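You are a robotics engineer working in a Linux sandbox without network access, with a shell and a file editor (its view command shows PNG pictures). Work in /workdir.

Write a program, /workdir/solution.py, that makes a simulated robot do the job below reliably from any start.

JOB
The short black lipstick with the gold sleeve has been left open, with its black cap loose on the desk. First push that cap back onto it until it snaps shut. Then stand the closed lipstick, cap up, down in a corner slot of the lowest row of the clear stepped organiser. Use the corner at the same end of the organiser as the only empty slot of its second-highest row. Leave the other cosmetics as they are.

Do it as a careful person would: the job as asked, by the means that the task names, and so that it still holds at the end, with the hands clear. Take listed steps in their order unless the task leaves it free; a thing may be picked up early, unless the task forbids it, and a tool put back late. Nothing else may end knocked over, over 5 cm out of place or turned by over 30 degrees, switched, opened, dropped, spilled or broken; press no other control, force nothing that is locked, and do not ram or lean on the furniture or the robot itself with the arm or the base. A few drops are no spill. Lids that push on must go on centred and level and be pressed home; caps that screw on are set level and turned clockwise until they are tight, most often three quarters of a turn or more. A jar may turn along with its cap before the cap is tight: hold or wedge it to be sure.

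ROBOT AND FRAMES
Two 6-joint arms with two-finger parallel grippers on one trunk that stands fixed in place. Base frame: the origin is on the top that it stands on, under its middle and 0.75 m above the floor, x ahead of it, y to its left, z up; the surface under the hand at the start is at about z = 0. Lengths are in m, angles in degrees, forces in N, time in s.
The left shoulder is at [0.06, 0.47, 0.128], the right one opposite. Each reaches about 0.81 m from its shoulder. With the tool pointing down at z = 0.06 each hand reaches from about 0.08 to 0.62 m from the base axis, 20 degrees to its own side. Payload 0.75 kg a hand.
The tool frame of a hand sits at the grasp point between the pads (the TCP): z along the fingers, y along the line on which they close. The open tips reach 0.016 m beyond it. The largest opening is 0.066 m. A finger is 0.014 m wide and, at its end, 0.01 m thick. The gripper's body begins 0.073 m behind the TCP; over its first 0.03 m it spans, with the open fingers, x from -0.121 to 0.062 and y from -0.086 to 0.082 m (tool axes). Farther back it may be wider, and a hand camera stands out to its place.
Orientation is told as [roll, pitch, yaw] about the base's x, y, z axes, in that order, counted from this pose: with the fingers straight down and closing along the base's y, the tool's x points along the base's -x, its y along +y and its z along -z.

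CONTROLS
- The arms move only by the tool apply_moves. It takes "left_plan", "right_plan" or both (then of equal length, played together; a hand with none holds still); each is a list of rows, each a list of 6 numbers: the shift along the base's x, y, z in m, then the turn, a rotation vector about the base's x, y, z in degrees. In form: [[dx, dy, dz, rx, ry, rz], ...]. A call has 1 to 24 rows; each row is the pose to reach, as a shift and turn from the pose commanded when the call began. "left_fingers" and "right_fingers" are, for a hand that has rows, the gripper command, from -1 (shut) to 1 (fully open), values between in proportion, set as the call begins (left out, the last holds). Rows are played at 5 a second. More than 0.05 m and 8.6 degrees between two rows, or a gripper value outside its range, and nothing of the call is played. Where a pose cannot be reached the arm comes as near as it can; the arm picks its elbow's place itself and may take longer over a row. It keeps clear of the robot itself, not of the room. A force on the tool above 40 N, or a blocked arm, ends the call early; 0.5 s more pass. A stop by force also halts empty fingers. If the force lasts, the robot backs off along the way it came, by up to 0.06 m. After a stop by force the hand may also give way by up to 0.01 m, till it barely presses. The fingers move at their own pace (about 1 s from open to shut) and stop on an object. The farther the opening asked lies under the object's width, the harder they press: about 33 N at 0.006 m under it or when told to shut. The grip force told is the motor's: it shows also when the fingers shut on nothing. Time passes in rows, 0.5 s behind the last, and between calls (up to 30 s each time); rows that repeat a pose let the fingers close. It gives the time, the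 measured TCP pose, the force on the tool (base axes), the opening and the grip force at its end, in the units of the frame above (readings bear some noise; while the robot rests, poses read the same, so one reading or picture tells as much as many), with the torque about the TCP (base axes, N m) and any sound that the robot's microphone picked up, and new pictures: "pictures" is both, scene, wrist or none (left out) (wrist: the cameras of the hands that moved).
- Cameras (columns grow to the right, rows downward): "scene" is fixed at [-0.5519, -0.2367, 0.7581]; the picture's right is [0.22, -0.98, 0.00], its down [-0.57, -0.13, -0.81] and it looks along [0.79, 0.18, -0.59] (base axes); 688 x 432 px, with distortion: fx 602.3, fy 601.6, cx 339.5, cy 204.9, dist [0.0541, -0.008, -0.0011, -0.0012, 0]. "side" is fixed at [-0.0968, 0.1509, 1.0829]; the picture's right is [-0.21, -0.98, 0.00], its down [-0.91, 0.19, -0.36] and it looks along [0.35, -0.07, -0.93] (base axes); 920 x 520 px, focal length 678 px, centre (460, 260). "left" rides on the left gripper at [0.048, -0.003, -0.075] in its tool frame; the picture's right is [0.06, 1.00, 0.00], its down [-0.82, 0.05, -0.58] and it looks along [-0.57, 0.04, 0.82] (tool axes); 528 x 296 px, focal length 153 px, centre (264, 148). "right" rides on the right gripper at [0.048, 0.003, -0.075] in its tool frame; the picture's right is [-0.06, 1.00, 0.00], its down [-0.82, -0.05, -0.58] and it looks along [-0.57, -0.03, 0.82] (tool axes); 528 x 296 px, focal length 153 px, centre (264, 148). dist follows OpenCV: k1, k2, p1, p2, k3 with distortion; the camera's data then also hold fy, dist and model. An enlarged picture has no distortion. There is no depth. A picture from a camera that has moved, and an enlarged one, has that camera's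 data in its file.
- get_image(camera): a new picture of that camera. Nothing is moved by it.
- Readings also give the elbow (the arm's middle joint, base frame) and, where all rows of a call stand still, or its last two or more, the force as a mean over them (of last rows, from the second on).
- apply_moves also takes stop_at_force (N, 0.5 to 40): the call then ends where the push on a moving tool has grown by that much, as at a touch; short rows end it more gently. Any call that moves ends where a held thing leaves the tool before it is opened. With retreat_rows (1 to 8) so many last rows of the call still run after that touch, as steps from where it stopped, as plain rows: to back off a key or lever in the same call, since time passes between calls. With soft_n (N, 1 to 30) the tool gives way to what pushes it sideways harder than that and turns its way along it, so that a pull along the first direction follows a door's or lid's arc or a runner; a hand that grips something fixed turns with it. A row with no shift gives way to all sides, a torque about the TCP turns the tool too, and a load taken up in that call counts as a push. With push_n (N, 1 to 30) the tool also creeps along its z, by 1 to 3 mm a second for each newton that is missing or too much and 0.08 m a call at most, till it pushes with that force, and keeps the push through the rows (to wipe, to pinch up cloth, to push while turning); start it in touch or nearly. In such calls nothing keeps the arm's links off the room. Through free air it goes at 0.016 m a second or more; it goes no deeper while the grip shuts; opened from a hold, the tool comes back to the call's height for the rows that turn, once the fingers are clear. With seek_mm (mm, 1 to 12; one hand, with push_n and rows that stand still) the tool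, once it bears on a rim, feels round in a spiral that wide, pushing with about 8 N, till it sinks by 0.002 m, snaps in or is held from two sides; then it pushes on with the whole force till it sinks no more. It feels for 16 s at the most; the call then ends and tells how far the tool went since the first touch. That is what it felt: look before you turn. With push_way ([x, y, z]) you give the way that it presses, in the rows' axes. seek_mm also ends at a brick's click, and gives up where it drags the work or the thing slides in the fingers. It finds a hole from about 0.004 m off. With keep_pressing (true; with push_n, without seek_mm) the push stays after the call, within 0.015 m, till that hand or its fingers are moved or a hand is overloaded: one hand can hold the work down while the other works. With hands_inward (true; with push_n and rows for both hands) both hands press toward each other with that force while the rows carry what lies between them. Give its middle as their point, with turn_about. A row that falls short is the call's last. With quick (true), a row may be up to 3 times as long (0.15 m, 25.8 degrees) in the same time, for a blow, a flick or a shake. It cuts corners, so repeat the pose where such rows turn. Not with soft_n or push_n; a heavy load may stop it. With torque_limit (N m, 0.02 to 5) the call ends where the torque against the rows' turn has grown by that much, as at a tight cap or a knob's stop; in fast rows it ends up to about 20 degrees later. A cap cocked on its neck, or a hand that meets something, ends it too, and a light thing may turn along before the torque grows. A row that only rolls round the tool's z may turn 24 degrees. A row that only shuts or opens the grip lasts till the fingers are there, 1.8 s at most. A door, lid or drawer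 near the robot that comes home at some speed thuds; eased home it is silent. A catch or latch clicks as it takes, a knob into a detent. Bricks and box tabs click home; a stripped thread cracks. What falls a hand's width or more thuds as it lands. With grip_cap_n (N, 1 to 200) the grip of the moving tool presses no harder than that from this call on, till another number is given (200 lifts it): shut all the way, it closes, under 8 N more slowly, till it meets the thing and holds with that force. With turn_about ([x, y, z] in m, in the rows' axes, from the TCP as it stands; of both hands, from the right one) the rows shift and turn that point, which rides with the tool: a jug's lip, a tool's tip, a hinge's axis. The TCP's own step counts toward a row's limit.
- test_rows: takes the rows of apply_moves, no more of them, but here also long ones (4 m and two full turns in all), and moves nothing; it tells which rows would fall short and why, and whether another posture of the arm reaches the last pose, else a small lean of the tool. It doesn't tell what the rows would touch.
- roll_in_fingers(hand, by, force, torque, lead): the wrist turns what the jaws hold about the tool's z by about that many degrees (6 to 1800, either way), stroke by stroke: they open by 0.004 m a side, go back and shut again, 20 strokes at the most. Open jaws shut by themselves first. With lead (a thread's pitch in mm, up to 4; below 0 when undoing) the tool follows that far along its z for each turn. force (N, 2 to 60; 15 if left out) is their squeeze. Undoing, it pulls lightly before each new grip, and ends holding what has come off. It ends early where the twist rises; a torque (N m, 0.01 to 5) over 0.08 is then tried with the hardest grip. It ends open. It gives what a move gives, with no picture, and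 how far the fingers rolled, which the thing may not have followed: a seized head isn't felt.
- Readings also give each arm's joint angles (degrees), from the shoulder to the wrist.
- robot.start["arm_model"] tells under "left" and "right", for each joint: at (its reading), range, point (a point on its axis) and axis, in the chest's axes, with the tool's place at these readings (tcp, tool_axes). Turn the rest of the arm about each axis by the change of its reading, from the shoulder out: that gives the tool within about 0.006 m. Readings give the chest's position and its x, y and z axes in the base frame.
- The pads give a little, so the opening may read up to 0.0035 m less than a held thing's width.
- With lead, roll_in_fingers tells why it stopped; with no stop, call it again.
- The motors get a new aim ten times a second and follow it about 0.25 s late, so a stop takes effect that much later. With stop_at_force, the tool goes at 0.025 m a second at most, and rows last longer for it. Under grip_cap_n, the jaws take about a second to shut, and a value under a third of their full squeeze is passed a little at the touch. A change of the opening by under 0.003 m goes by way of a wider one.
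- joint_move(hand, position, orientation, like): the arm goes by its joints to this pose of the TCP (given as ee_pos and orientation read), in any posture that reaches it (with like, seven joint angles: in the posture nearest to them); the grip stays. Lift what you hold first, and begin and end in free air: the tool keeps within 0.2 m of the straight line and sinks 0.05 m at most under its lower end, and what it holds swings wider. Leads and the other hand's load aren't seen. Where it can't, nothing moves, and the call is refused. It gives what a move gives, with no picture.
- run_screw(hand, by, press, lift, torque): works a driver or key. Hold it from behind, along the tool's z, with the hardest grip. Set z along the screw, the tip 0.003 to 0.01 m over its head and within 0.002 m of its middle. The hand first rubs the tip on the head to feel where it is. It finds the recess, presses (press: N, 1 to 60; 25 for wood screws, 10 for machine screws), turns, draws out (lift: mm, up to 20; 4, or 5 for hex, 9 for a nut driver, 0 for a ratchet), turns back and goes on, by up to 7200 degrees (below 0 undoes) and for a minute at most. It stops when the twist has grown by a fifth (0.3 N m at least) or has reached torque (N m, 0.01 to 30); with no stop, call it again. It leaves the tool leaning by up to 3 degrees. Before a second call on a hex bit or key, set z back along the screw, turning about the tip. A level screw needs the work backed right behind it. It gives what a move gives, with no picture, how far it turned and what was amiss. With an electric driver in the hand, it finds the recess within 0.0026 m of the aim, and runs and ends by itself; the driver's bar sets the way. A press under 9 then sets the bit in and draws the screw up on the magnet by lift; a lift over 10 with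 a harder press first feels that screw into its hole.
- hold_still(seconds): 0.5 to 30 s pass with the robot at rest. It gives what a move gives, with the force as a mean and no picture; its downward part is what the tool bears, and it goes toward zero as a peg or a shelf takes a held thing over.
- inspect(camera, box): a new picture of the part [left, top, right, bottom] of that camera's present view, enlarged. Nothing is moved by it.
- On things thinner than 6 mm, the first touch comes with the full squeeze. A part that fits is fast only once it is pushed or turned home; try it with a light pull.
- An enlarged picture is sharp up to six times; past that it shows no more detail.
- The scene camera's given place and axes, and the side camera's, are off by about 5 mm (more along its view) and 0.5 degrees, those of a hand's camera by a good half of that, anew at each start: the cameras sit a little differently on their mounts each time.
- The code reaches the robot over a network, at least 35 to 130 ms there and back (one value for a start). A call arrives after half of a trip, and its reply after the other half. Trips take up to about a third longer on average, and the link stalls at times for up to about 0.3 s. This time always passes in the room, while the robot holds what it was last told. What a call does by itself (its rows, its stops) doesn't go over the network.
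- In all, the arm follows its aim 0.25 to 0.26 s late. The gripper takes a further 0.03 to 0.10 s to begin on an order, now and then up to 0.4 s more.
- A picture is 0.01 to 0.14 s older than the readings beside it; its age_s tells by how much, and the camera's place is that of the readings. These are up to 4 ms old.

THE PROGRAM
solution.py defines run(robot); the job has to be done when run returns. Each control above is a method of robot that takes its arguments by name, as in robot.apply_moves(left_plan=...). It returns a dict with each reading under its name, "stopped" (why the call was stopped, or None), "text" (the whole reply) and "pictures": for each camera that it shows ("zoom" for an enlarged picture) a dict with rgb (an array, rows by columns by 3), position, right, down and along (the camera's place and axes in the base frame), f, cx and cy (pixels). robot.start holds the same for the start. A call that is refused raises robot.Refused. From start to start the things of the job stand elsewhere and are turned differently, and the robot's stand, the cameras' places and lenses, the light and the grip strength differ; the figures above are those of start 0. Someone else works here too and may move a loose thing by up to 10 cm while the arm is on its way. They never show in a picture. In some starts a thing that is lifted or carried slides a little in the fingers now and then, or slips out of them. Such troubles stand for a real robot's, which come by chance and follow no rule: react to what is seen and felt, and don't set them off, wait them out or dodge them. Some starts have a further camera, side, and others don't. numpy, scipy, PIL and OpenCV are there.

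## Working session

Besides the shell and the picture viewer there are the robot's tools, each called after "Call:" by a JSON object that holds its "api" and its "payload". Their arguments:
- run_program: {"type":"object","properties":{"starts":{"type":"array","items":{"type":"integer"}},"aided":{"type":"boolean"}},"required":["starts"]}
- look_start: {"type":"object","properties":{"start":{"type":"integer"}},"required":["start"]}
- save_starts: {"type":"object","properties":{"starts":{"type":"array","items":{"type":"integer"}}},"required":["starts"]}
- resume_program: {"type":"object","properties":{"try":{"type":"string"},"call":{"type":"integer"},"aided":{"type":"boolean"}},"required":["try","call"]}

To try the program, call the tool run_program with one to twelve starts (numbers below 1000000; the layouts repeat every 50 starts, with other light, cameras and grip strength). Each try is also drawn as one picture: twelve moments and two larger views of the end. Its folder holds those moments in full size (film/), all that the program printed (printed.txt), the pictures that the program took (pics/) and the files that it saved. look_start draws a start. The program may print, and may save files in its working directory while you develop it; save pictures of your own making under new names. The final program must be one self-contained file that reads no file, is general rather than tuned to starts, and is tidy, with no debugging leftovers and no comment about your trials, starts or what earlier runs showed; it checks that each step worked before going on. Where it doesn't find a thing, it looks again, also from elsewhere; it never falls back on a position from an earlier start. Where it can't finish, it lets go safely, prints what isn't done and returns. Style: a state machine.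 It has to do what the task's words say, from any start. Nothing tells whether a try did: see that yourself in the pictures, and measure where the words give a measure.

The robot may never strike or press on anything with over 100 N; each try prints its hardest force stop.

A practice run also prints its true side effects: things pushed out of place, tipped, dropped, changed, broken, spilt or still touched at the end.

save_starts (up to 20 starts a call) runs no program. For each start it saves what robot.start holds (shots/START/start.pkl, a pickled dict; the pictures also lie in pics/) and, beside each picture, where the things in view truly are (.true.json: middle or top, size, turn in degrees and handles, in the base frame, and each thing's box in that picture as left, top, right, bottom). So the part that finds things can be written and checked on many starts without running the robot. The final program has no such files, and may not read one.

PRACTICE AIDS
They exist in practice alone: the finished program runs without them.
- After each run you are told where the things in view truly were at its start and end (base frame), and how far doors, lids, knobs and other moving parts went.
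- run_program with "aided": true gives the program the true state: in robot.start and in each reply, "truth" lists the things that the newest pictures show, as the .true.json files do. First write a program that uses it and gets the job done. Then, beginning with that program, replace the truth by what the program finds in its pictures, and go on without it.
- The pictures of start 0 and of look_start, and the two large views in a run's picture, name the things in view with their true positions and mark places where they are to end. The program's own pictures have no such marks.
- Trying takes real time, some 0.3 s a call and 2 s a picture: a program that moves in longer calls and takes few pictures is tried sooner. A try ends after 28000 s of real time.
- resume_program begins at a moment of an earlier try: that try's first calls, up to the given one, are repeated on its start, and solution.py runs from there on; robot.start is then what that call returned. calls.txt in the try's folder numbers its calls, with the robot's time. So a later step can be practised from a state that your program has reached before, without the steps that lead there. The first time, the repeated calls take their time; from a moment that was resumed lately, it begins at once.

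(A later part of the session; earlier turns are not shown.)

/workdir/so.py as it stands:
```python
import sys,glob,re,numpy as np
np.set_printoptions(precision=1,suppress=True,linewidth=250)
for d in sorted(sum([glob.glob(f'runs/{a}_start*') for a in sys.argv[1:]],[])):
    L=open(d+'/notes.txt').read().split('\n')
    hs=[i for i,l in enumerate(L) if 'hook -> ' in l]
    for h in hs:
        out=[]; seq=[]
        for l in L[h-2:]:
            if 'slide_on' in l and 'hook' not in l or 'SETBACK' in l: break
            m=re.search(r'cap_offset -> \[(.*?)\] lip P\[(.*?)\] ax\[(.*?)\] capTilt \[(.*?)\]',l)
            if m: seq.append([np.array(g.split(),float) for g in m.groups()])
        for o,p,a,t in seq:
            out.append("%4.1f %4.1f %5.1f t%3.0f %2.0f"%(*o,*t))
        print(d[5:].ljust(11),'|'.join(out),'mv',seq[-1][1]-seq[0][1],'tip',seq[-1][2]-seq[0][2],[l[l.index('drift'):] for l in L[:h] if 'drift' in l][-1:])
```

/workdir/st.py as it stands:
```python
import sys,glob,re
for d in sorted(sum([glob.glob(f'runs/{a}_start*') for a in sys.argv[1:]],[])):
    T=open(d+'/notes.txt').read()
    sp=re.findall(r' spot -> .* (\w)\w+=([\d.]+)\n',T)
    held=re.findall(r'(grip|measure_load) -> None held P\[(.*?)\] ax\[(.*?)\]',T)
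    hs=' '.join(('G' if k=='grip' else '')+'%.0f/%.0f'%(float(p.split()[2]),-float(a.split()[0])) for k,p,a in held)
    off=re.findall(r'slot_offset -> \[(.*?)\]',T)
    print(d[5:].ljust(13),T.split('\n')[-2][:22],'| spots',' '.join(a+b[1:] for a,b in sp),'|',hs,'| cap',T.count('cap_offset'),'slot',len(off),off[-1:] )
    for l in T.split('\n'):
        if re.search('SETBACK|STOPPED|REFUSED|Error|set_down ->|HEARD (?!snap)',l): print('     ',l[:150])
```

Call:
{"api": "run_program", "payload": {"starts": [124,150,151,152,153,154,155,156,158,159,160,161]}}

```text
start 124: the program ran to its end; ended at 140 s after 122 calls; force stops 0; side effects: none; picture: runs/027_start124/film.png
truly, at the start (base frame, m): black lipstick middle [0.088, -0.313, 0.014], turned 71.0 degrees; front row sixth slot top [0.35, -0.23, 0.003], turned -89.0 degrees; canister lid middle [0.494, 0.568, 0.108], turned -30.0 degrees; lamp head middle [0.55, 0.57, 0.153], turned to -0.1 degrees (shut -15.0, open 50.0); white charger cord middle [0.498, 0.516, 0.039]; plastic sticker wallet middle [0.353, 0.424, 0.014], turned -72.0 degrees; red and white canister middle [0.494, 0.568, 0.056], turned -30.0 degrees; white charger plug middle [0.573, 0.444, 0.087], turned -131.0 degrees; yellow lip gloss middle [0.328, -0.328, 0.011], turned -102.0 degrees; purple exercise book middle [0.33, 0.392, 0.01], turned -85.0 degrees; lamp neck middle [0.575, 0.589, 0.101], turned to -0.0 degrees (shut -25.0, open 40.0); pale pink flowered lip gloss middle [0.335, -0.306, 0.009], turned -101.0 degrees; colourful sticker magazine middle [0.351, 0.365, 0.006], turned -87.0 degrees; clear jar lid middle [0.584, 0.447, 0.055], turned -90.0 degrees; deep coral capsule lip gloss middle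 [0.315, -0.283, 0.008], turned -101.0 degrees; yellow lip gloss wand middle [0.349, -0.332, 0.011], turned -102.0 degrees
truly, at the end (base frame, m): black lipstick middle [0.351, -0.228, 0.017], turned 61.0 degrees; front row sixth slot top [0.35, -0.23, 0.003], turned -89.0 degrees; canister lid middle [0.494, 0.568, 0.108], turned -30.0 degrees; lamp head middle [0.55, 0.57, 0.153], turned to -0.1 degrees (shut -15.0, open 50.0); white charger cord middle [0.498, 0.516, 0.039]; plastic sticker wallet middle [0.353, 0.424, 0.014], turned -72.0 degrees; red and white canister middle [0.494, 0.568, 0.056], turned -30.0 degrees; white charger plug middle [0.573, 0.444, 0.087], turned -131.0 degrees; purple exercise book middle [0.33, 0.392, 0.01], turned -85.0 degrees; lamp neck middle [0.575, 0.589, 0.101], turned to -0.0 degrees (shut -25.0, open 40.0); colourful sticker magazine middle [0.351, 0.365, 0.006], turned -87.0 degrees; clear jar lid middle [0.584, 0.447, 0.055], turned -90.0 degrees; yellow lip gloss middle [0.328, -0.328, 0.011], turned -102.0 degrees; lower puzzle magazine middle [0.343, 0.369, 0.002], turned -87.0 degrees; yellow lip gloss wand middle [0.349, -0.332, 0.011], turned -102.0 degrees; brick-red lip gloss wand middle [0.428, -0.23, 0.095], turned -90.0 degrees
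truly, parts that move: lamp head turns from -15 (shut) to 50 (open) degrees: -0.1 at the start, -0.1 to -0.1 on the way, -0.1 at the end; lamp neck turns from -25 (shut) to 40 (open) degrees: -0 at the start, -0 to -0 on the way, -0 at the end; black lipstick sleeve turns from 0 (shut) to 300 (open) degrees: -0 at the start, -0 to 3.5 on the way, 3.5 at the end; black lipstick bullet slides from 0 (shut) to 14 (open) mm: -0 at the start, -0 to 0.2 on the way, 0.2 at the end
hook: the cap's lip passed over the sleeve
Done: the lipstick is capped and stands in the corner slot.

start 150: the program ran to its end; ended at 120 s after 88 calls; force stops 0; side effects: none; picture: runs/027_start150/film.png
truly, at the start (base frame, m): black lipstick middle [0.154, -0.091, 0.014], turned 95.0 degrees; front row sixth slot top [0.35, -0.18, 0.003], turned -89.0 degrees; square dusty pink lip gloss wand middle [0.401, -0.051, 0.079], turned -90.0 degrees; beige square lip gloss wand middle [0.427, -0.05, 0.103], turned -90.0 degrees; square mauve-pink lip gloss wand middle [0.401, -0.077, 0.078], turned -90.0 degrees; plum lip gloss wand middle [0.427, -0.072, 0.103], turned -90.0 degrees; dark teal lip gloss wand middle [0.427, -0.097, 0.103], turned -90.0 degrees; black-capped rosewood lip gloss wand middle [0.401, -0.105, 0.078], turned -90.0 degrees; lilac lip gloss wand middle [0.268, -0.033, 0.009], turned -6.0 degrees; coral lip gloss wand middle [0.299, -0.044, 0.007], turned 4.0 degrees; square dusty pink lip gloss middle [0.401, -0.051, 0.054], turned -90.0 degrees; beige square lip gloss middle [0.427, -0.05, 0.074], turned -90.0 degrees; red and white lipstick middle [0.237, -0.031, 0.01], turned 174.0 degrees; plum lip gloss middle [0.427, -0.072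, 0.075], turned -90.0 degrees; square mauve-pink lip gloss middle [0.401, -0.077, 0.054], turned -90.0 degrees; lilac lip gloss middle [0.266, -0.055, 0.008], turned -6.0 degrees
truly, at the end (base frame, m): black lipstick middle [0.351, -0.179, 0.017], turned 81.0 degrees; front row sixth slot top [0.35, -0.18, 0.003], turned -89.0 degrees; cream jar lid middle [0.298, -0.573, 0.05], turned -115.0 degrees; purple exercise book middle [0.33, 0.442, 0.01], turned -85.0 degrees; plastic sticker wallet middle [0.353, 0.474, 0.014], turned -72.0 degrees; sweet tub lid middle [0.451, -0.58, 0.109], turned -128.0 degrees; colourful sticker magazine middle [0.351, 0.415, 0.006], turned -87.0 degrees; lower puzzle magazine middle [0.343, 0.419, 0.002], turned -87.0 degrees; powder compact catch middle [0.378, -0.497, 0.01], slid to -0.0 (shut 0.0, open 0.002); powder compact lid middle [0.4, -0.516, 0.025], turned to 0.1 degrees (shut 0.0, open 100.0); green mouse mat middle [0.412, -0.414, 0.001], turned -93.0 degrees; white cream jar middle [0.298, -0.573, 0.027], turned -115.0 degrees; yellow lip gloss middle [0.328, -0.278, 0.011], turned -102.0 degrees; pink piglet powder compact middle [0.4, -0.516, 0.008], turned -132.0 degrees; yellow lip gloss wand middle [0.349, -0.282, 0.011], turned -102.0 degrees; black sunglasses middle [0.548, -0.431, 0.094], turned -98.0 degrees
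truly, parts that move: black lipstick sleeve turns from 0 (shut) to 300 (open) degrees: -0 at the start, -0 to 2 on the way, 2 at the end; black lipstick bullet slides from 0 (shut) to 14 (open) mm: -0 at the start, -0 to 0.1 on the way, 0.1 at the end; powder compact catch slides from 0 (shut) to 2 (open) mm: -0 at the start, -0 to -0 on the way, -0 at the end; powder compact lid turns from 0 (shut) to 100 (open) degrees: 0.1 at the start, 0.1 to 0.1 on the way, 0.1 at the end
Done: the lipstick is capped and stands in the corner slot.

start 151: the program ran to its end; ended at 125 s after 81 calls; force stops 0; side effects: none; picture: runs/027_start151/film.png
truly, at the start (base frame, m): black lipstick middle [0.027, -0.156, 0.014], turned -41.0 degrees; front row sixth slot top [0.35, -0.18, 0.003], turned -89.0 degrees; square dusty pink lip gloss wand middle [0.401, -0.051, 0.079], turned -90.0 degrees; beige square lip gloss wand middle [0.427, -0.05, 0.103], turned -90.0 degrees; square mauve-pink lip gloss wand middle [0.401, -0.077, 0.078], turned -90.0 degrees; plum lip gloss wand middle [0.427, -0.072, 0.103], turned -90.0 degrees; black-capped rosewood lip gloss wand middle [0.401, -0.105, 0.078], turned -90.0 degrees; dark teal lip gloss wand middle [0.427, -0.097, 0.103], turned -90.0 degrees; lilac lip gloss wand middle [0.268, -0.033, 0.009], turned -6.0 degrees; square dusty pink lip gloss middle [0.401, -0.051, 0.054], turned -90.0 degrees; coral lip gloss wand middle [0.299, -0.044, 0.007], turned 4.0 degrees; black-capped terracotta lip gloss wand middle [0.402, -0.131, 0.078], turned -90.0 degrees; pink rosette lip gloss wand middle [0.427, -0.124, 0.102], turned -90.0 degrees; beige square lip gloss middle [0.427, -0.05, 0.074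], turned -90.0 degrees; lilac lip gloss middle [0.266, -0.055, 0.008], turned -6.0 degrees; red and white lipstick middle [0.237, -0.031, 0.01], turned 174.0 degrees
truly, at the end (base frame, m): black lipstick middle [0.351, -0.178, 0.017], turned -66.0 degrees; front row sixth slot top [0.35, -0.18, 0.003], turned -89.0 degrees; cream jar lid middle [0.298, -0.573, 0.05], turned -115.0 degrees; sweet tub lid middle [0.451, -0.58, 0.109], turned -128.0 degrees; purple exercise book middle [0.33, 0.442, 0.01], turned -85.0 degrees; powder compact catch middle [0.378, -0.497, 0.01], slid to -0.0 (shut 0.0, open 0.002); powder compact lid middle [0.4, -0.516, 0.025], turned to 0.1 degrees (shut 0.0, open 100.0); plastic sticker wallet middle [0.353, 0.474, 0.014], turned -72.0 degrees; colourful sticker magazine middle [0.351, 0.415, 0.006], turned -87.0 degrees; lower puzzle magazine middle [0.343, 0.419, 0.002], turned -87.0 degrees; green mouse mat middle [0.412, -0.414, 0.001], turned -93.0 degrees; white cream jar middle [0.298, -0.573, 0.027], turned -115.0 degrees; pink piglet powder compact middle [0.4, -0.516, 0.008], turned -132.0 degrees; yellow lip gloss middle [0.328, -0.278, 0.011], turned -102.0 degrees; yellow lip gloss wand middle [0.349, -0.282, 0.011], turned -102.0 degrees; black sunglasses middle [0.548, -0.431, 0.094], turned -98.0 degrees
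truly, parts that move: powder compact lid turns from 0 (shut) to 100 (open) degrees: 0.1 at the start, 0.1 to 0.1 on the way, 0.1 at the end; powder compact catch slides from 0 (shut) to 2 (open) mm: -0 at the start, -0 to -0 on the way, -0 at the end; black lipstick sleeve turns from 0 (shut) to 300 (open) degrees: -0 at the start, -0 to 0.2 on the way, 0.1 at the end; black lipstick bullet slides from 0 (shut) to 14 (open) mm: -0 at the start, -0 to -0 on the way, 0 at the end
Done: the lipstick is capped and stands in the corner slot.

start 152: the program ran to its end; ended at 123 s after 82 calls; force stops 0; side effects: none; picture: runs/027_start152/film.png
truly, at the start (base frame, m): black lipstick middle [0.172, -0.183, 0.014], turned 92.0 degrees; front row sixth slot top [0.35, -0.18, 0.003], turned -89.0 degrees; square dusty pink lip gloss wand middle [0.401, -0.051, 0.079], turned -90.0 degrees; beige square lip gloss wand middle [0.427, -0.05, 0.103], turned -90.0 degrees; square mauve-pink lip gloss wand middle [0.401, -0.077, 0.078], turned -90.0 degrees; plum lip gloss wand middle [0.427, -0.072, 0.103], turned -90.0 degrees; black-capped rosewood lip gloss wand middle [0.401, -0.105, 0.078], turned -90.0 degrees; dark teal lip gloss wand middle [0.427, -0.097, 0.103], turned -90.0 degrees; lilac lip gloss wand middle [0.268, -0.033, 0.009], turned -6.0 degrees; coral lip gloss wand middle [0.299, -0.044, 0.007], turned 4.0 degrees; square dusty pink lip gloss middle [0.401, -0.051, 0.054], turned -90.0 degrees; black-capped terracotta lip gloss wand middle [0.402, -0.131, 0.078], turned -90.0 degrees; red and white lipstick middle [0.237, -0.031, 0.01], turned 174.0 degrees; lilac lip gloss middle [0.266, -0.055, 0.008], turned -6.0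 degrees; beige square lip gloss middle [0.427, -0.05, 0.074], turned -90.0 degrees; pink rosette lip gloss wand middle [0.427, -0.124, 0.102], turned -90.0 degrees
truly, at the end (base frame, m): black lipstick middle [0.35, -0.178, 0.017], turned 86.0 degrees; front row sixth slot top [0.35, -0.18, 0.003], turned -89.0 degrees; cream jar lid middle [0.298, -0.573, 0.05], turned -115.0 degrees; purple exercise book middle [0.33, 0.442, 0.01], turned -85.0 degrees; plastic sticker wallet middle [0.353, 0.474, 0.014], turned -72.0 degrees; powder compact lid middle [0.4, -0.516, 0.025], turned to 0.1 degrees (shut 0.0, open 100.0); colourful sticker magazine middle [0.351, 0.415, 0.006], turned -87.0 degrees; lower puzzle magazine middle [0.343, 0.419, 0.002], turned -87.0 degrees; green mouse mat middle [0.412, -0.414, 0.001], turned -93.0 degrees; white cream jar middle [0.298, -0.573, 0.027], turned -115.0 degrees; pink piglet powder compact middle [0.4, -0.516, 0.008], turned -132.0 degrees; yellow lip gloss middle [0.328, -0.278, 0.011], turned -102.0 degrees; yellow lip gloss wand middle [0.349, -0.282, 0.011], turned -102.0 degrees; black sunglasses middle [0.548, -0.431, 0.094], turned -98.0 degrees; small wire sunglasses middle [0.528, -0.381, 0.065], turned -90.0 degrees; pale pink flowered lip gloss middle [0.335, -0.256, 0.009], turned -101.0 degrees
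truly, parts that move: black lipstick sleeve turns from 0 (shut) to 300 (open) degrees: -0 at the start, -0 to 1.2 on the way, 1.2 at the end; black lipstick bullet slides from 0 (shut) to 14 (open) mm: -0 at the start, -0 to 0.1 on the way, 0.1 at the end; powder compact lid turns from 0 (shut) to 100 (open) degrees: 0.1 at the start, 0.1 to 0.1 on the way, 0.1 at the end
Done: the lipstick is capped and stands in the corner slot.

start 153: the program ran to its end; ended at 50 s after 45 calls; force stops 0; side effects: none; picture: runs/027_start153/film.png
truly, at the start (base frame, m): black lipstick middle [0.078, -0.111, 0.014], turned 53.0 degrees; front row sixth slot top [0.3, -0.18, 0.003], turned -89.0 degrees; canister lid middle [0.444, 0.618, 0.108], turned -30.0 degrees; white charger plug middle [0.523, 0.494, 0.087], turned -131.0 degrees; lamp head middle [0.5, 0.62, 0.153], turned to -0.1 degrees (shut -15.0, open 50.0); white charger cord middle [0.448, 0.566, 0.039]; clear green box lid middle [0.542, 0.434, 0.073], turned to -0.0 degrees (shut 0.0, open 115.0); clear jar lid middle [0.534, 0.497, 0.055], turned -90.0 degrees; yellow lamb figure middle [0.476, 0.424, 0.026], turned -55.0 degrees; mint pen cap middle [0.516, 0.321, 0.13], turned -59.0 degrees; plastic sticker wallet middle [0.303, 0.474, 0.014], turned -72.0 degrees; short black pen cap middle [0.531, 0.325, 0.123], turned -58.0 degrees; red and white canister middle [0.444, 0.618, 0.056], turned -30.0 degrees; round hamster figure middle [0.496, 0.354, 0.048], turned -62.0 degrees; green-capped pen cap middle [0.502, 0.292, 0.123], turned -59.0 degrees; colourful sticker magazine middle [0.301, 0.415, 0.006], turned -87.0 degrees
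truly, at the end (base frame, m): black lipstick middle [0.078, -0.111, 0.014], turned 53.0 degrees; front row sixth slot top [0.3, -0.18, 0.003], turned -89.0 degrees; black lipstick cap middle [0.08, -0.05, 0.021], turned -90.0 degrees; black lipstick bullet middle [0.078, -0.111, 0.038], slid to -0.0 (shut 0.0, open 0.014); black lipstick sleeve middle [0.078, -0.111, 0.039], turned to -0.0 degrees (shut 0.0, open 300.0); red and white lipstick cap middle [0.183, -0.067, 0.01], turned 174.0 degrees; red and white lipstick middle [0.187, -0.031, 0.01], turned 174.0 degrees; lilac lip gloss middle [0.216, -0.055, 0.008], turned -6.0 degrees; lilac lip gloss wand middle [0.218, -0.033, 0.009], turned -6.0 degrees; coral lip gloss wand middle [0.249, -0.044, 0.007], turned 4.0 degrees; coral lip gloss middle [0.251, -0.068, 0.007], turned 4.0 degrees; canister lid middle [0.444, 0.618, 0.108], turned -30.0 degrees; frosted pink lip gloss middle [0.229, -0.142, 0.009], turned -171.0 degrees; white charger plug middle [0.523, 0.494, 0.087], turned -131.0 degrees; rose lip gloss middle [0.243, -0.125, 0.007], turned -169.0 degrees; lamp head middle [0.5, 0.62, 0.153], turned to -0.1 degrees (shut -15.0, open 50.0)
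truly, parts that move: lamp head turns from -15 (shut) to 50 (open) degrees: -0.1 at the start, -0.1 to -0.1 on the way, -0.1 at the end; clear green box lid turns from 0 (shut) to 115 (open) degrees: -0 at the start, -0 to -0 on the way, -0 at the end; black lipstick sleeve turns from 0 (shut) to 300 (open) degrees: -0 at the start, -0 to -0 on the way, -0 at the end; black lipstick bullet slides from 0 (shut) to 14 (open) mm: -0 at the start, -0 to -0 on the way, -0 at the end
take_cap: the arm stopped short: out of reach
recover: the arm stopped short: out of reach
recover: the arm stopped short: out of reach
recover: the arm stopped short: out of reach
recover: the arm stopped short: out of reach
recover: the arm stopped short: out of reach
recover: the arm stopped short: out of reach
recover: the arm stopped short: out of reach
recover: the arm stopped short: out of reach
recover: the arm stopped short: out of reach
recover: the arm stopped short: out of reach
recover: the arm stopped short: out of reach
recover: the arm stopped short: out of reach
Not done: the lipstick is neither capped nor in its slot.

start 154: the program ran to its end; ended at 111 s after 79 calls; force stops 0; side effects: none; picture: runs/027_start154/film.png
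truly, at the start (base frame, m): black lipstick middle [0.132, -0.149, 0.014], turned 147.0 degrees; front row sixth slot top [0.35, -0.18, 0.003], turned -89.0 degrees; canister lid middle [0.494, 0.618, 0.108], turned -30.0 degrees; lamp head middle [0.55, 0.62, 0.153], turned to -0.1 degrees (shut -15.0, open 50.0); plastic sticker wallet middle [0.353, 0.474, 0.014], turned -72.0 degrees; white charger plug middle [0.573, 0.494, 0.087], turned -131.0 degrees; purple exercise book middle [0.33, 0.442, 0.01], turned -85.0 degrees; white charger cord middle [0.498, 0.566, 0.039]; mint pen cap middle [0.566, 0.321, 0.13], turned -59.0 degrees; colourful sticker magazine middle [0.351, 0.415, 0.006], turned -87.0 degrees; lower puzzle magazine middle [0.343, 0.419, 0.002], turned -87.0 degrees; short black pen cap middle [0.581, 0.325, 0.123], turned -58.0 degrees; yellow lamb figure middle [0.526, 0.424, 0.026], turned -55.0 degrees; green-capped pen cap middle [0.552, 0.292, 0.123], turned -59.0 degrees; clear green box lid middle [0.592, 0.434, 0.073], turned to -0.0 degrees (shut 0.0, open 115.0); red and white canister middle [0.494, 0.618, 0.056], turned -30.0 degrees
truly, at the end (base frame, m): black lipstick middle [0.349, -0.179, 0.017], turned 138.0 degrees; front row sixth slot top [0.35, -0.18, 0.003], turned -89.0 degrees; canister lid middle [0.494, 0.618, 0.108], turned -30.0 degrees; lamp head middle [0.55, 0.62, 0.153], turned to -0.1 degrees (shut -15.0, open 50.0); plastic sticker wallet middle [0.353, 0.474, 0.014], turned -72.0 degrees; cream jar lid middle [0.298, -0.573, 0.05], turned -115.0 degrees; white charger plug middle [0.573, 0.494, 0.087], turned -131.0 degrees; purple exercise book middle [0.33, 0.442, 0.01], turned -85.0 degrees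; white charger cord middle [0.498, 0.566, 0.039]; mint pen cap middle [0.566, 0.321, 0.13], turned -59.0 degrees; colourful sticker magazine middle [0.351, 0.415, 0.006], turned -87.0 degrees; sweet tub lid middle [0.451, -0.58, 0.109], turned -128.0 degrees; lower puzzle magazine middle [0.343, 0.419, 0.002], turned -87.0 degrees; powder compact catch middle [0.378, -0.497, 0.01], slid to -0.0 (shut 0.0, open 0.002); powder compact lid middle [0.4, -0.516, 0.025], turned to 0.1 degrees (shut 0.0, open 100.0); short black pen cap middle [0.581, 0.325, 0.123], turned -58.0 degrees
truly, parts that move: lamp head turns from -15 (shut) to 50 (open) degrees: -0.1 at the start, -0.1 to -0.1 on the way, -0.1 at the end; clear green box lid turns from 0 (shut) to 115 (open) degrees: -0 at the start, -0 to -0 on the way, -0 at the end; black lipstick sleeve turns from 0 (shut) to 300 (open) degrees: -0 at the start, -0 to 0.1 on the way, -0 at the end; black lipstick bullet slides from 0 (shut) to 14 (open) mm: -0 at the start, -0 to -0 on the way, -0 at the end; powder compact catch slides from 0 (shut) to 2 (open) mm: -0 at the start, -0 to -0 on the way, -0 at the end; powder compact lid turns from 0 (shut) to 100 (open) degrees: 0.1 at the start, 0.1 to 0.1 on the way, 0.1 at the end
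Done: the lipstick is capped and stands in the corner slot.

start 155: the program ran to its end; ended at 108 s after 78 calls; force stops 0; side effects: none; picture: runs/027_start155/film.png
truly, at the start (base frame, m): black lipstick middle [0.13, -0.205, 0.014], turned -92.0 degrees; front row sixth slot top [0.35, -0.18, 0.003], turned -89.0 degrees; plastic sticker wallet middle [0.353, 0.475, 0.014], turned -72.0 degrees; canister lid middle [0.494, 0.618, 0.108], turned -30.0 degrees; purple exercise book middle [0.33, 0.442, 0.01], turned -85.0 degrees; colourful sticker magazine middle [0.351, 0.415, 0.006], turned -87.0 degrees; lower puzzle magazine middle [0.343, 0.419, 0.002], turned -87.0 degrees; white charger cord middle [0.498, 0.567, 0.039]; white charger plug middle [0.572, 0.494, 0.087], turned -131.0 degrees; lamp head middle [0.55, 0.62, 0.153], turned to -0.1 degrees (shut -15.0, open 50.0); yellow lamb figure middle [0.526, 0.424, 0.026], turned -55.0 degrees; mint pen cap middle [0.566, 0.321, 0.13], turned -59.0 degrees; red and white canister middle [0.494, 0.618, 0.056], turned -30.0 degrees; clear green box lid middle [0.592, 0.434, 0.073], turned to -0.0 degrees (shut 0.0, open 115.0); clear jar lid middle [0.584, 0.497, 0.055], turned -90.0 degrees; round hamster figure middle [0.546, 0.354, 0.048], turned -62.0 degrees
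truly, at the end (base frame, m): black lipstick middle [0.349, -0.18, 0.017], turned -98.0 degrees; front row sixth slot top [0.35, -0.18, 0.003], turned -89.0 degrees; plastic sticker wallet middle [0.353, 0.475, 0.014], turned -72.0 degrees; canister lid middle [0.494, 0.618, 0.108], turned -30.0 degrees; purple exercise book middle [0.33, 0.442, 0.01], turned -85.0 degrees; colourful sticker magazine middle [0.351, 0.415, 0.006], turned -87.0 degrees; lower puzzle magazine middle [0.343, 0.419, 0.002], turned -87.0 degrees; white charger cord middle [0.498, 0.567, 0.039]; white charger plug middle [0.572, 0.494, 0.087], turned -131.0 degrees; lamp head middle [0.55, 0.62, 0.153], turned to -0.1 degrees (shut -15.0, open 50.0); yellow lamb figure middle [0.526, 0.424, 0.026], turned -55.0 degrees; mint pen cap middle [0.566, 0.321, 0.13], turned -59.0 degrees; red and white canister middle [0.494, 0.618, 0.056], turned -30.0 degrees; clear green box lid middle [0.592, 0.434, 0.073], turned to -0.0 degrees (shut 0.0, open 115.0); clear jar lid middle [0.584, 0.497, 0.055], turned -90.0 degrees; round hamster figure middle [0.546, 0.354, 0.048], turned -62.0 degrees
truly, parts that move: lamp head turns from -15 (shut) to 50 (open) degrees: -0.1 at the start, -0.1 to -0.1 on the way, -0.1 at the end; clear green box lid turns from 0 (shut) to 115 (open) degrees: -0 at the start, -0 to -0 on the way, -0 at the end; black lipstick sleeve turns from 0 (shut) to 300 (open) degrees: -0 at the start, -0 to 3.8 on the way, 3.8 at the end; black lipstick bullet slides from 0 (shut) to 14 (open) mm: -0 at the start, -0 to 0.2 on the way, 0.2 at the end
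Done: the lipstick is capped and stands in the corner slot.

start 156: the program ran to its end; ended at 123 s after 84 calls; force stops 0; side effects: none; picture: runs/027_start156/film.png
truly, at the start (base frame, m): black lipstick middle [0.073, -0.143, 0.014], turned 142.0 degrees; front row sixth slot top [0.35, -0.18, 0.003], turned -89.0 degrees; plastic sticker wallet middle [0.353, 0.475, 0.014], turned -72.0 degrees; canister lid middle [0.494, 0.618, 0.108], turned -30.0 degrees; purple exercise book middle [0.33, 0.442, 0.01], turned -85.0 degrees; colourful sticker magazine middle [0.351, 0.415, 0.006], turned -87.0 degrees; lower puzzle magazine middle [0.343, 0.419, 0.002], turned -87.0 degrees; white charger cord middle [0.498, 0.567, 0.039]; lamp head middle [0.55, 0.62, 0.153], turned to -0.1 degrees (shut -15.0, open 50.0); white charger plug middle [0.572, 0.494, 0.087], turned -131.0 degrees; yellow lamb figure middle [0.526, 0.424, 0.026], turned -55.0 degrees; red and white canister middle [0.494, 0.618, 0.056], turned -30.0 degrees; mint pen cap middle [0.566, 0.321, 0.13], turned -59.0 degrees; clear green box lid middle [0.592, 0.434, 0.073], turned to -0.0 degrees (shut 0.0, open 115.0); clear jar lid middle [0.584, 0.497, 0.055], turned -90.0 degrees; round hamster figure middle [0.546, 0.354, 0.048], turned -62.0 degrees
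truly, at the end (base frame, m): black lipstick middle [0.351, -0.179, 0.017], turned 129.0 degrees; front row sixth slot top [0.351, -0.18, 0.003], turned -89.0 degrees; plastic sticker wallet middle [0.353, 0.475, 0.014], turned -72.0 degrees; canister lid middle [0.494, 0.618, 0.108], turned -30.0 degrees; purple exercise book middle [0.33, 0.442, 0.01], turned -85.0 degrees; colourful sticker magazine middle [0.351, 0.415, 0.006], turned -87.0 degrees; lower puzzle magazine middle [0.343, 0.419, 0.002], turned -87.0 degrees; white charger cord middle [0.498, 0.567, 0.039]; lamp head middle [0.55, 0.62, 0.153], turned to -0.1 degrees (shut -15.0, open 50.0); white charger plug middle [0.572, 0.494, 0.087], turned -131.0 degrees; yellow lamb figure middle [0.526, 0.424, 0.026], turned -55.0 degrees; red and white canister middle [0.494, 0.618, 0.056], turned -30.0 degrees; mint pen cap middle [0.566, 0.321, 0.13], turned -59.0 degrees; clear green box lid middle [0.592, 0.434, 0.073], turned to -0.0 degrees (shut 0.0, open 115.0); clear jar lid middle [0.584, 0.497, 0.055], turned -90.0 degrees; round hamster figure middle [0.546, 0.354, 0.048], turned -62.0 degrees
truly, parts that move: lamp head turns from -15 (shut) to 50 (open) degrees: -0.1 at the start, -0.1 to -0.1 on the way, -0.1 at the end; clear green box lid turns from 0 (shut) to 115 (open) degrees: -0 at the start, -0 to -0 on the way, -0 at the end; black lipstick sleeve turns from 0 (shut) to 300 (open) degrees: -0 at the start, -0 to 1.2 on the way, 1.2 at the end; black lipstick bullet slides from 0 (shut) to 14 (open) mm: -0 at the start, -0 to 0.1 on the way, 0.1 at the end
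Done: the lipstick is capped and stands in the corner slot.

start 158: the program ran to its end; ended at 124 s after 89 calls; force stops 0; side effects: none; picture: runs/027_start158/film.png
truly, at the start (base frame, m): black lipstick middle [0.08, -0.149, 0.014], turned -67.0 degrees; front row sixth slot top [0.35, -0.23, 0.003], turned -89.0 degrees; square dusty pink lip gloss wand middle [0.401, -0.101, 0.079], turned -90.0 degrees; beige square lip gloss wand middle [0.427, -0.1, 0.103], turned -90.0 degrees; square mauve-pink lip gloss wand middle [0.401, -0.127, 0.078], turned -90.0 degrees; lilac lip gloss wand middle [0.268, -0.083, 0.009], turned -6.0 degrees; plum lip gloss wand middle [0.427, -0.122, 0.103], turned -90.0 degrees; blush pink lip gloss middle [0.363, 0.0, 0.009], turned -86.0 degrees; coral lip gloss wand middle [0.299, -0.094, 0.007], turned 4.0 degrees; red and white lipstick middle [0.237, -0.081, 0.01], turned 174.0 degrees; square dusty pink lip gloss middle [0.401, -0.101, 0.054], turned -90.0 degrees; beige square lip gloss middle [0.427, -0.1, 0.074], turned -90.0 degrees; slim nude lip gloss middle [0.364, -0.074, 0.007], turned -83.0 degrees; lilac lip gloss middle [0.266, -0.105, 0.008], turned -6.0 degrees; dark teal lip gloss wand middle [0.427, -0.147, 0.103], turned -90.0 degrees; black-capped rosewood lip gloss wand middle [0.401, -0.155, 0.078], turned -90.0 degrees
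truly, at the end (base frame, m): black lipstick middle [0.352, -0.229, 0.017], turned -79.0 degrees; front row sixth slot top [0.35, -0.23, 0.003], turned -89.0 degrees; plastic sticker wallet middle [0.353, 0.424, 0.014], turned -72.0 degrees; yellow lip gloss middle [0.328, -0.328, 0.011], turned -102.0 degrees; purple exercise book middle [0.33, 0.392, 0.01], turned -85.0 degrees; yellow lip gloss wand middle [0.349, -0.332, 0.011], turned -102.0 degrees; brick-red lip gloss wand middle [0.428, -0.23, 0.095], turned -90.0 degrees; pale pink flowered lip gloss middle [0.335, -0.306, 0.009], turned -101.0 degrees; colourful sticker magazine middle [0.351, 0.365, 0.006], turned -87.0 degrees; lower puzzle magazine middle [0.343, 0.369, 0.002], turned -87.0 degrees; pale pink flowered lip gloss wand middle [0.354, -0.31, 0.009], turned -101.0 degrees; black lipstick cap middle [0.352, -0.229, 0.052], turned -91.0 degrees; green mouse mat middle [0.412, -0.464, 0.001], turned -93.0 degrees; deep coral capsule lip gloss middle [0.315, -0.283, 0.008], turned -101.0 degrees; deep coral capsule lip gloss wand middle [0.345, -0.289, 0.008], turned -101.0 degrees; pink pearl lip gloss wand middle [0.402, -0.205, 0.077], turned -90.0 degrees
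truly, parts that move: powder compact lid turns from 0 (shut) to 100 (open) degrees: 0.1 at the start, 0.1 to 0.1 on the way, 0.1 at the end; powder compact catch slides from 0 (shut) to 2 (open) mm: -0 at the start, -0 to -0 on the way, -0 at the end; black lipstick sleeve turns from 0 (shut) to 300 (open) degrees: -0 at the start, -0 to 0.2 on the way, -0 at the end; black lipstick bullet slides from 0 (shut) to 14 (open) mm: -0 at the start, -0 to -0 on the way, -0 at the end
Done: the lipstick is capped and stands in the corner slot.

start 159: the program ran to its end; ended at 117 s after 78 calls; force stops 0; side effects: none; picture: runs/027_start159/film.png
truly, at the start (base frame, m): black lipstick middle [0.141, -0.153, 0.014], turned 133.0 degrees; front row sixth slot top [0.35, -0.18, 0.003], turned -89.0 degrees; square dusty pink lip gloss wand middle [0.401, -0.051, 0.079], turned -90.0 degrees; beige square lip gloss wand middle [0.427, -0.05, 0.103], turned -90.0 degrees; square mauve-pink lip gloss wand middle [0.401, -0.077, 0.078], turned -90.0 degrees; plum lip gloss wand middle [0.427, -0.072, 0.103], turned -90.0 degrees; black-capped rosewood lip gloss wand middle [0.401, -0.105, 0.078], turned -90.0 degrees; dark teal lip gloss wand middle [0.427, -0.097, 0.103], turned -90.0 degrees; lilac lip gloss wand middle [0.268, -0.033, 0.009], turned -6.0 degrees; coral lip gloss wand middle [0.299, -0.044, 0.007], turned 4.0 degrees; red and white lipstick middle [0.237, -0.031, 0.01], turned 174.0 degrees; lilac lip gloss middle [0.266, -0.055, 0.008], turned -6.0 degrees; square dusty pink lip gloss middle [0.401, -0.051, 0.054], turned -90.0 degrees; black-capped terracotta lip gloss wand middle [0.402, -0.131, 0.078], turned -90.0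 degrees; beige square lip gloss middle [0.427, -0.05, 0.074], turned -90.0 degrees; pink rosette lip gloss wand middle [0.427, -0.124, 0.102], turned -90.0 degrees
truly, at the end (base frame, m): black lipstick middle [0.352, -0.179, 0.017], turned 128.0 degrees; front row sixth slot top [0.351, -0.18, 0.003], turned -89.0 degrees; cream jar lid middle [0.298, -0.573, 0.05], turned -115.0 degrees; sweet tub lid middle [0.451, -0.58, 0.109], turned -128.0 degrees; purple exercise book middle [0.33, 0.442, 0.01], turned -85.0 degrees; powder compact catch middle [0.378, -0.497, 0.01], slid to -0.0 (shut 0.0, open 0.002); powder compact lid middle [0.4, -0.516, 0.025], turned to 0.1 degrees (shut 0.0, open 100.0); plastic sticker wallet middle [0.353, 0.474, 0.014], turned -72.0 degrees; colourful sticker magazine middle [0.351, 0.415, 0.006], turned -87.0 degrees; lower puzzle magazine middle [0.343, 0.419, 0.002], turned -87.0 degrees; green mouse mat middle [0.412, -0.414, 0.001], turned -93.0 degrees; white cream jar middle [0.298, -0.573, 0.027], turned -115.0 degrees; pink piglet powder compact middle [0.4, -0.516, 0.008], turned -132.0 degrees; yellow lip gloss middle [0.328, -0.278, 0.011], turned -102.0 degrees; yellow lip gloss wand middle [0.349, -0.282, 0.011], turned -102.0 degrees; black sunglasses middle [0.548, -0.431, 0.094], turned -98.0 degrees
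truly, parts that move: black lipstick sleeve turns from 0 (shut) to 300 (open) degrees: -0 at the start, -0 to 4.2 on the way, 4.2 at the end; black lipstick bullet slides from 0 (shut) to 14 (open) mm: -0 at the start, -0 to 0.2 on the way, 0.2 at the end; powder compact catch slides from 0 (shut) to 2 (open) mm: -0 at the start, -0 to -0 on the way, -0 at the end; powder compact lid turns from 0 (shut) to 100 (open) degrees: 0.1 at the start, 0.1 to 0.1 on the way, 0.1 at the end
Done: the lipstick is capped and stands in the corner slot.

start 160: the program ran to its end; ended at 113 s after 78 calls; force stops 0; side effects: none; picture: runs/027_start160/film.png
truly, at the start (base frame, m): black lipstick middle [0.113, -0.231, 0.014], turned -117.0 degrees; front row sixth slot top [0.35, -0.23, 0.003], turned -89.0 degrees; canister lid middle [0.494, 0.568, 0.108], turned -30.0 degrees; brick-red lip gloss wand middle [0.428, -0.23, 0.095], turned -90.0 degrees; lamp head middle [0.55, 0.57, 0.153], turned to -0.1 degrees (shut -15.0, open 50.0); pink pearl lip gloss wand middle [0.402, -0.205, 0.077], turned -90.0 degrees; white charger cord middle [0.498, 0.516, 0.039]; dove-topped lip gloss wand middle [0.428, -0.204, 0.093], turned -90.0 degrees; plastic sticker wallet middle [0.353, 0.424, 0.014], turned -72.0 degrees; red and white canister middle [0.494, 0.568, 0.056], turned -30.0 degrees; yellow lip gloss wand middle [0.349, -0.332, 0.011], turned -102.0 degrees; brick-red lip gloss middle [0.428, -0.23, 0.071], turned -90.0 degrees; yellow lip gloss middle [0.328, -0.328, 0.011], turned -102.0 degrees; pink rosette lip gloss wand middle [0.427, -0.174, 0.102], turned -90.0 degrees; white charger plug middle [0.573, 0.444, 0.087], turned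 -131.0 degrees; black-capped terracotta lip gloss wand middle [0.402, -0.181, 0.078], turned -90.0 degrees
truly, at the end (base frame, m): black lipstick middle [0.349, -0.23, 0.017], turned -124.0 degrees; front row sixth slot top [0.35, -0.23, 0.003], turned -89.0 degrees; canister lid middle [0.494, 0.568, 0.108], turned -30.0 degrees; lamp head middle [0.55, 0.57, 0.153], turned to -0.1 degrees (shut -15.0, open 50.0); white charger cord middle [0.498, 0.516, 0.039]; plastic sticker wallet middle [0.353, 0.424, 0.014], turned -72.0 degrees; red and white canister middle [0.494, 0.568, 0.056], turned -30.0 degrees; white charger plug middle [0.573, 0.444, 0.087], turned -131.0 degrees; purple exercise book middle [0.33, 0.392, 0.01], turned -85.0 degrees; lamp neck middle [0.575, 0.589, 0.101], turned to -0.0 degrees (shut -25.0, open 40.0); yellow lip gloss middle [0.328, -0.328, 0.011], turned -102.0 degrees; colourful sticker magazine middle [0.351, 0.365, 0.006], turned -87.0 degrees; yellow lip gloss wand middle [0.349, -0.332, 0.011], turned -102.0 degrees; clear jar lid middle [0.584, 0.447, 0.055], turned -90.0 degrees; lower puzzle magazine middle [0.343, 0.369, 0.002], turned -87.0 degrees; brick-red lip gloss wand middle [0.428, -0.23, 0.095], turned -90.0 degrees
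truly, parts that move: lamp head turns from -15 (shut) to 50 (open) degrees: -0.1 at the start, -0.1 to -0.1 on the way, -0.1 at the end; black lipstick sleeve turns from 0 (shut) to 300 (open) degrees: -0 at the start, -0 to 0.7 on the way, 0.7 at the end; black lipstick bullet slides from 0 (shut) to 14 (open) mm: -0 at the start, -0 to -0 on the way, 0 at the end; lamp neck turns from -25 (shut) to 40 (open) degrees: -0 at the start, -0 to -0 on the way, -0 at the end
Done: the lipstick is capped and stands in the corner slot.

start 161: the program ran to its end; ended at 119 s after 80 calls; force stops 0; side effects: none; picture: runs/027_start161/film.png
truly, at the start (base frame, m): black lipstick middle [0.029, -0.165, 0.014], turned -115.0 degrees; front row sixth slot top [0.35, -0.18, 0.003], turned -89.0 degrees; square dusty pink lip gloss wand middle [0.401, -0.051, 0.079], turned -90.0 degrees; beige square lip gloss wand middle [0.427, -0.05, 0.103], turned -90.0 degrees; square mauve-pink lip gloss wand middle [0.401, -0.076, 0.078], turned -90.0 degrees; plum lip gloss wand middle [0.427, -0.072, 0.103], turned -90.0 degrees; black-capped rosewood lip gloss wand middle [0.401, -0.105, 0.078], turned -90.0 degrees; dark teal lip gloss wand middle [0.427, -0.097, 0.103], turned -90.0 degrees; lilac lip gloss wand middle [0.268, -0.033, 0.009], turned -6.0 degrees; square dusty pink lip gloss middle [0.401, -0.051, 0.054], turned -90.0 degrees; coral lip gloss wand middle [0.299, -0.044, 0.007], turned 4.0 degrees; beige square lip gloss middle [0.427, -0.05, 0.074], turned -90.0 degrees; red and white lipstick middle [0.237, -0.031, 0.01], turned 174.0 degrees; black-capped terracotta lip gloss wand middle [0.402, -0.131, 0.078], turned -90.0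 degrees; lilac lip gloss middle [0.266, -0.055, 0.008], turned -6.0 degrees; square mauve-pink lip gloss middle [0.401, -0.076, 0.054], turned -90.0 degrees
truly, at the end (base frame, m): black lipstick middle [0.351, -0.179, 0.017], turned -140.0 degrees; front row sixth slot top [0.35, -0.18, 0.003], turned -89.0 degrees; cream jar lid middle [0.298, -0.573, 0.05], turned -115.0 degrees; purple exercise book middle [0.33, 0.442, 0.01], turned -85.0 degrees; sweet tub lid middle [0.451, -0.58, 0.109], turned -128.0 degrees; plastic sticker wallet middle [0.353, 0.475, 0.014], turned -72.0 degrees; colourful sticker magazine middle [0.351, 0.415, 0.006], turned -87.0 degrees; powder compact catch middle [0.378, -0.496, 0.01], slid to -0.0 (shut 0.0, open 0.002); powder compact lid middle [0.4, -0.516, 0.025], turned to 0.1 degrees (shut 0.0, open 100.0); lower puzzle magazine middle [0.343, 0.419, 0.002], turned -87.0 degrees; green mouse mat middle [0.412, -0.413, 0.001], turned -93.0 degrees; white cream jar middle [0.298, -0.573, 0.027], turned -115.0 degrees; pink piglet powder compact middle [0.4, -0.516, 0.008], turned -132.0 degrees; yellow lip gloss middle [0.328, -0.278, 0.011], turned -102.0 degrees; yellow lip gloss wand middle [0.349, -0.282, 0.011], turned -102.0 degrees; black sunglasses middle [0.548, -0.431, 0.094], turned -98.0 degrees
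truly, parts that move: powder compact lid turns from 0 (shut) to 100 (open) degrees: 0.1 at the start, 0.1 to 0.1 on the way, 0.1 at the end; powder compact catch slides from 0 (shut) to 2 (open) mm: -0 at the start, -0 to -0 on the way, -0 at the end; black lipstick sleeve turns from 0 (shut) to 300 (open) degrees: -0 at the start, -0 to 1.4 on the way, 1.4 at the end; black lipstick bullet slides from 0 (shut) to 14 (open) mm: -0 at the start, -0 to 0.1 on the way, 0.1 at the end
Done: the lipstick is capped and stands in the corner slot.
```

```bash
cd /workdir; python3 st.py 027; python3 so.py 027 | cut -c1-210
```

```text
027_start124  #122 t=140 finish -> N | spots c.98 c.91 c.94 o.00 o.83 o.99 o.99 o.86 o.96 | G32/14 32/14 32/14 32/14 32/14 59/15 59/15 59/15 60/15 60/15 | cap 12 slot 9 ['0.8 1.4 1.8']
      #49 t=54 SETBACK in hook : the cap's lip passed over the sleeve | cap=0.96 open=0.73
      #53 t=59 SETBACK in measure_load : the closed lipstick cannot be made out in the fingers | clos=0.78
027_start150  #88 t=120 finish -> No | spots c.93 c.89 c.92 o.97 o.88 o.96 | G33/15 32/14 32/14 59/15 59/15 60/15 60/15 60/15 60/15 60/16 | cap 9 slot 7 ['0.4 0.  2.6']
027_start151  #81 t=125 finish -> No | spots c.90 c.90 c.94 o.93 o.90 o.96 | G32/14 32/14 32/14 59/15 59/14 59/15 59/15 | cap 7 slot 6 ['1.2 1.5 1.2']
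027_start152  #82 t=123 finish -> No | spots c.94 c.90 c.93 o.95 o.88 o.95 | G32/14 32/14 32/13 59/15 59/15 59/15 60/15 | cap 9 slot 6 ['-0.9  1.   3.4']
027_start153  #45 t=50 give_up -> No | spots c.94 c.82 |  | cap 0 slot 0 []
      #30 t=37 SETBACK in grip : the arm stopped short: out of reach | cap=0.82
      #31 t=38 SETBACK in recover : the arm stopped short: out of reach | cap=0.82
      #32 t=39 SETBACK in recover : the arm stopped short: out of reach | cap=0.82
      #33 t=40 SETBACK in recover : the arm stopped short: out of reach | cap=0.82
      #34 t=40 SETBACK in recover : the arm stopped short: out of reach | cap=0.82
      #35 t=42 SETBACK in recover : the arm stopped short: out of reach | cap=0.82
      #36 t=42 SETBACK in recover : the arm stopped short: out of reach | cap=0.82
      #37 t=43 SETBACK in recover : the arm stopped short: out of reach | cap=0.82
      #38 t=44 SETBACK in recover : the arm stopped short: out of reach | cap=0.82
      #39 t=45 SETBACK in recover : the arm stopped short: out of reach | cap=0.82
      #40 t=46 SETBACK in recover : the arm stopped short: out of reach | cap=0.82
      #41 t=47 SETBACK in recover : the arm stopped short: out of reach | cap=0.82
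      #42 t=48 SETBACK in recover : the arm stopped short: out of reach | cap=0.82
027_start154  #79 t=111 finish -> No | spots c.90 c.91 c.94 o.88 o.84 o.95 | G32/15 32/14 32/14 59/15 59/15 59/15 59/15 59/15 59/15 | cap 8 slot 5 ['-1.2  0.8  1.1']
027_start155  #78 t=108 finish -> No | spots c.92 c.92 c.95 o.93 o.88 o.95 | G32/14 30/13 31/13 58/14 58/14 58/14 58/15 58/15 | cap 9 slot 4 ['-2.7 -0.5  3.1']
027_start156  #84 t=123 finish -> No | spots c.93 c.92 c.96 o.95 o.88 o.97 | G32/15 31/14 31/14 59/15 59/15 59/15 59/15 | cap 9 slot 6 [' 0.4 -0.2  3. ']
027_start158  #89 t=124 finish -> No | spots c.93 c.91 c.94 o.93 o.88 o.99 | G31/15 31/14 31/14 58/15 58/15 58/15 58/16 | cap 9 slot 7 ['1.2 0.2 2.2']
027_start159  #78 t=117 finish -> No | spots c.93 c.89 c.93 o.97 o.88 o.97 | G31/15 31/14 31/14 58/15 58/15 58/16 | cap 8 slot 5 ['-0.2  0.7  3.1']
027_start160  #78 t=113 finish -> No | spots c.89 c.90 c.94 o.94 o.91 o.99 | G34/14 33/14 33/14 61/16 61/15 61/16 61/16 | cap 8 slot 6 ['-2.2 -0.6  3.2']
027_start161  #80 t=119 finish -> No | spots c.91 c.90 c.93 o.93 o.90 o.98 | G32/15 32/14 32/14 59/15 59/15 59/15 59/15 | cap 8 slot 6 [' 0.5 -0.2  2.8']
027_start124  3.6 -0.0   0.2 t 20 -2| 0.9 -0.0  -0.6 t 25 -4| 0.9  0.0  -0.4 t 23 -2| 0.5  0.0  -1.0 t 15  0| 0.3 -0.0  -2.3 t  7  0| 0.4  0.0  -6.6 t  2 -0| 0.3 -0.0 -10.9 t  1  0 mv [-6.2  4.7 -2.3] tip [1.  
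027_start150  3.9  0.3   0.6 t 20 -1| 0.6 -0.0   0.0 t 23 -2| 0.8 -0.0  -1.0 t 23  1| 0.3  0.0  -1.5 t 15  1| 0.2  0.0  -3.2 t  8 -0| 0.1  0.2  -7.5 t  2 -1| 0.1  0.2 -11.7 t  1 -2 mv [-0.6 -3.6 -1.6] tip [ 0.5
027_start151  4.8  0.4   1.3 t 20 -1| 0.8  0.2   0.5 t 24 -2| 0.6  0.1  -1.4 t 23  0| 0.3  0.0  -1.5 t 16  2| 0.2 -0.1  -3.7 t  7  0| 0.2  0.0  -9.1 t -1 -0 mv [-1.6  7.2  5.1] tip [-0.7 -0.2] ['drift [-3.   6.
027_start152  3.8  0.1   0.5 t 19 -1| 0.8  0.1   0.2 t 22 -1| 0.7  0.0  -1.3 t 22 -1| 0.5  0.1  -0.8 t 15  1| 0.2  0.0  -2.3 t  7  1| 0.2 -0.0  -7.6 t  0 -0| 0.2  0.1 -11.7 t  1 -1 mv [0.6 1.8 0.3] tip [ 0.4 -1
027_start154  3.5 -0.1   0.9 t 20 -1| 0.4 -0.2   0.6 t 21 -1| 0.6 -0.0  -1.4 t 23 -0| 0.4  0.1  -1.1 t 17  1| 0.1  0.0  -2.7 t  7  0| 0.2 -0.0  -7.4 t  1 -0| 0.2  0.1 -12.8 t  0 -1 mv [-0.7  2.   2.9] tip [ 0.2
027_start155  3.9 -0.2   0.2 t 20 -1| 0.9 -0.2  -0.3 t 24 -1| 0.9  0.1  -1.1 t 23  1| 0.5  0.1  -1.4 t 17  2| 0.2 -0.0  -3.9 t  7  1| 0.3  0.1  -9.6 t  1 -1 mv [-0.4  1.6  1. ] tip [ 0.3 -1. ] ['drift [-2.1  1.
027_start156  4.3 -0.2   0.0 t 20 -1| 0.9 -0.0  -0.4 t 23 -1| 0.8 -0.0  -1.4 t 24 -0| 0.4  0.1  -1.1 t 16  1| 0.2  0.0  -1.9 t  7  1| 0.3  0.0  -6.2 t -0 -0| 0.2  0.1 -10.4 t  1 -0 mv [ 2.1 -1.9 -0.8] tip [ 0.9
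027_start158  4.0 -0.3   0.4 t 20 -1| 0.8 -0.0   0.1 t 22  0| 1.0 -0.0  -1.2 t 24  1| 0.4  0.0  -1.3 t 16  1| 0.2  0.0  -2.7 t  7  0| 0.2 -0.1  -6.7 t  1  0| 0.2 -0.1 -10.0 t  0 -0 mv [ 5.3 -1.7 -1.7] tip [ 0.4
027_start159  3.6 -0.6   1.4 t 20 -0| 0.6 -0.2   1.0 t 22  0| 0.7 -0.0  -1.3 t 23 -0| 0.3  0.1  -1.3 t 16  1| 0.1  0.0  -2.3 t  7  1| 0.2 -0.0  -5.5 t  0  0| 0.2  0.0  -9.3 t  0 -0 mv [ 3.   0.6 -0.3] tip [ 0.5
027_start160  3.5  0.4   1.4 t 20 -1| 0.6  0.1   0.4 t 24 -3| 0.7 -0.0  -1.3 t 22  1| 0.2  0.1  -1.5 t 15  2| 0.1 -0.0  -3.5 t  7  0| 0.3 -0.1  -8.0 t  0 -0| 0.3 -0.1 -11.1 t  0 -1 mv [0.2 7.1 4.1] tip [ 0.1 -0
027_start161  3.4  0.5   0.9 t 20 -0| 0.8 -0.1   0.9 t 22 -1| 0.9 -0.0  -1.3 t 24  1| 0.5  0.0  -1.0 t 16  1| 0.2 -0.0  -1.9 t  7  1| 0.2 -0.1  -5.2 t  0  1| 0.1 -0.1  -9.2 t  0  0 mv [ 3.5 -1.8  0.5] tip [-0.1
```

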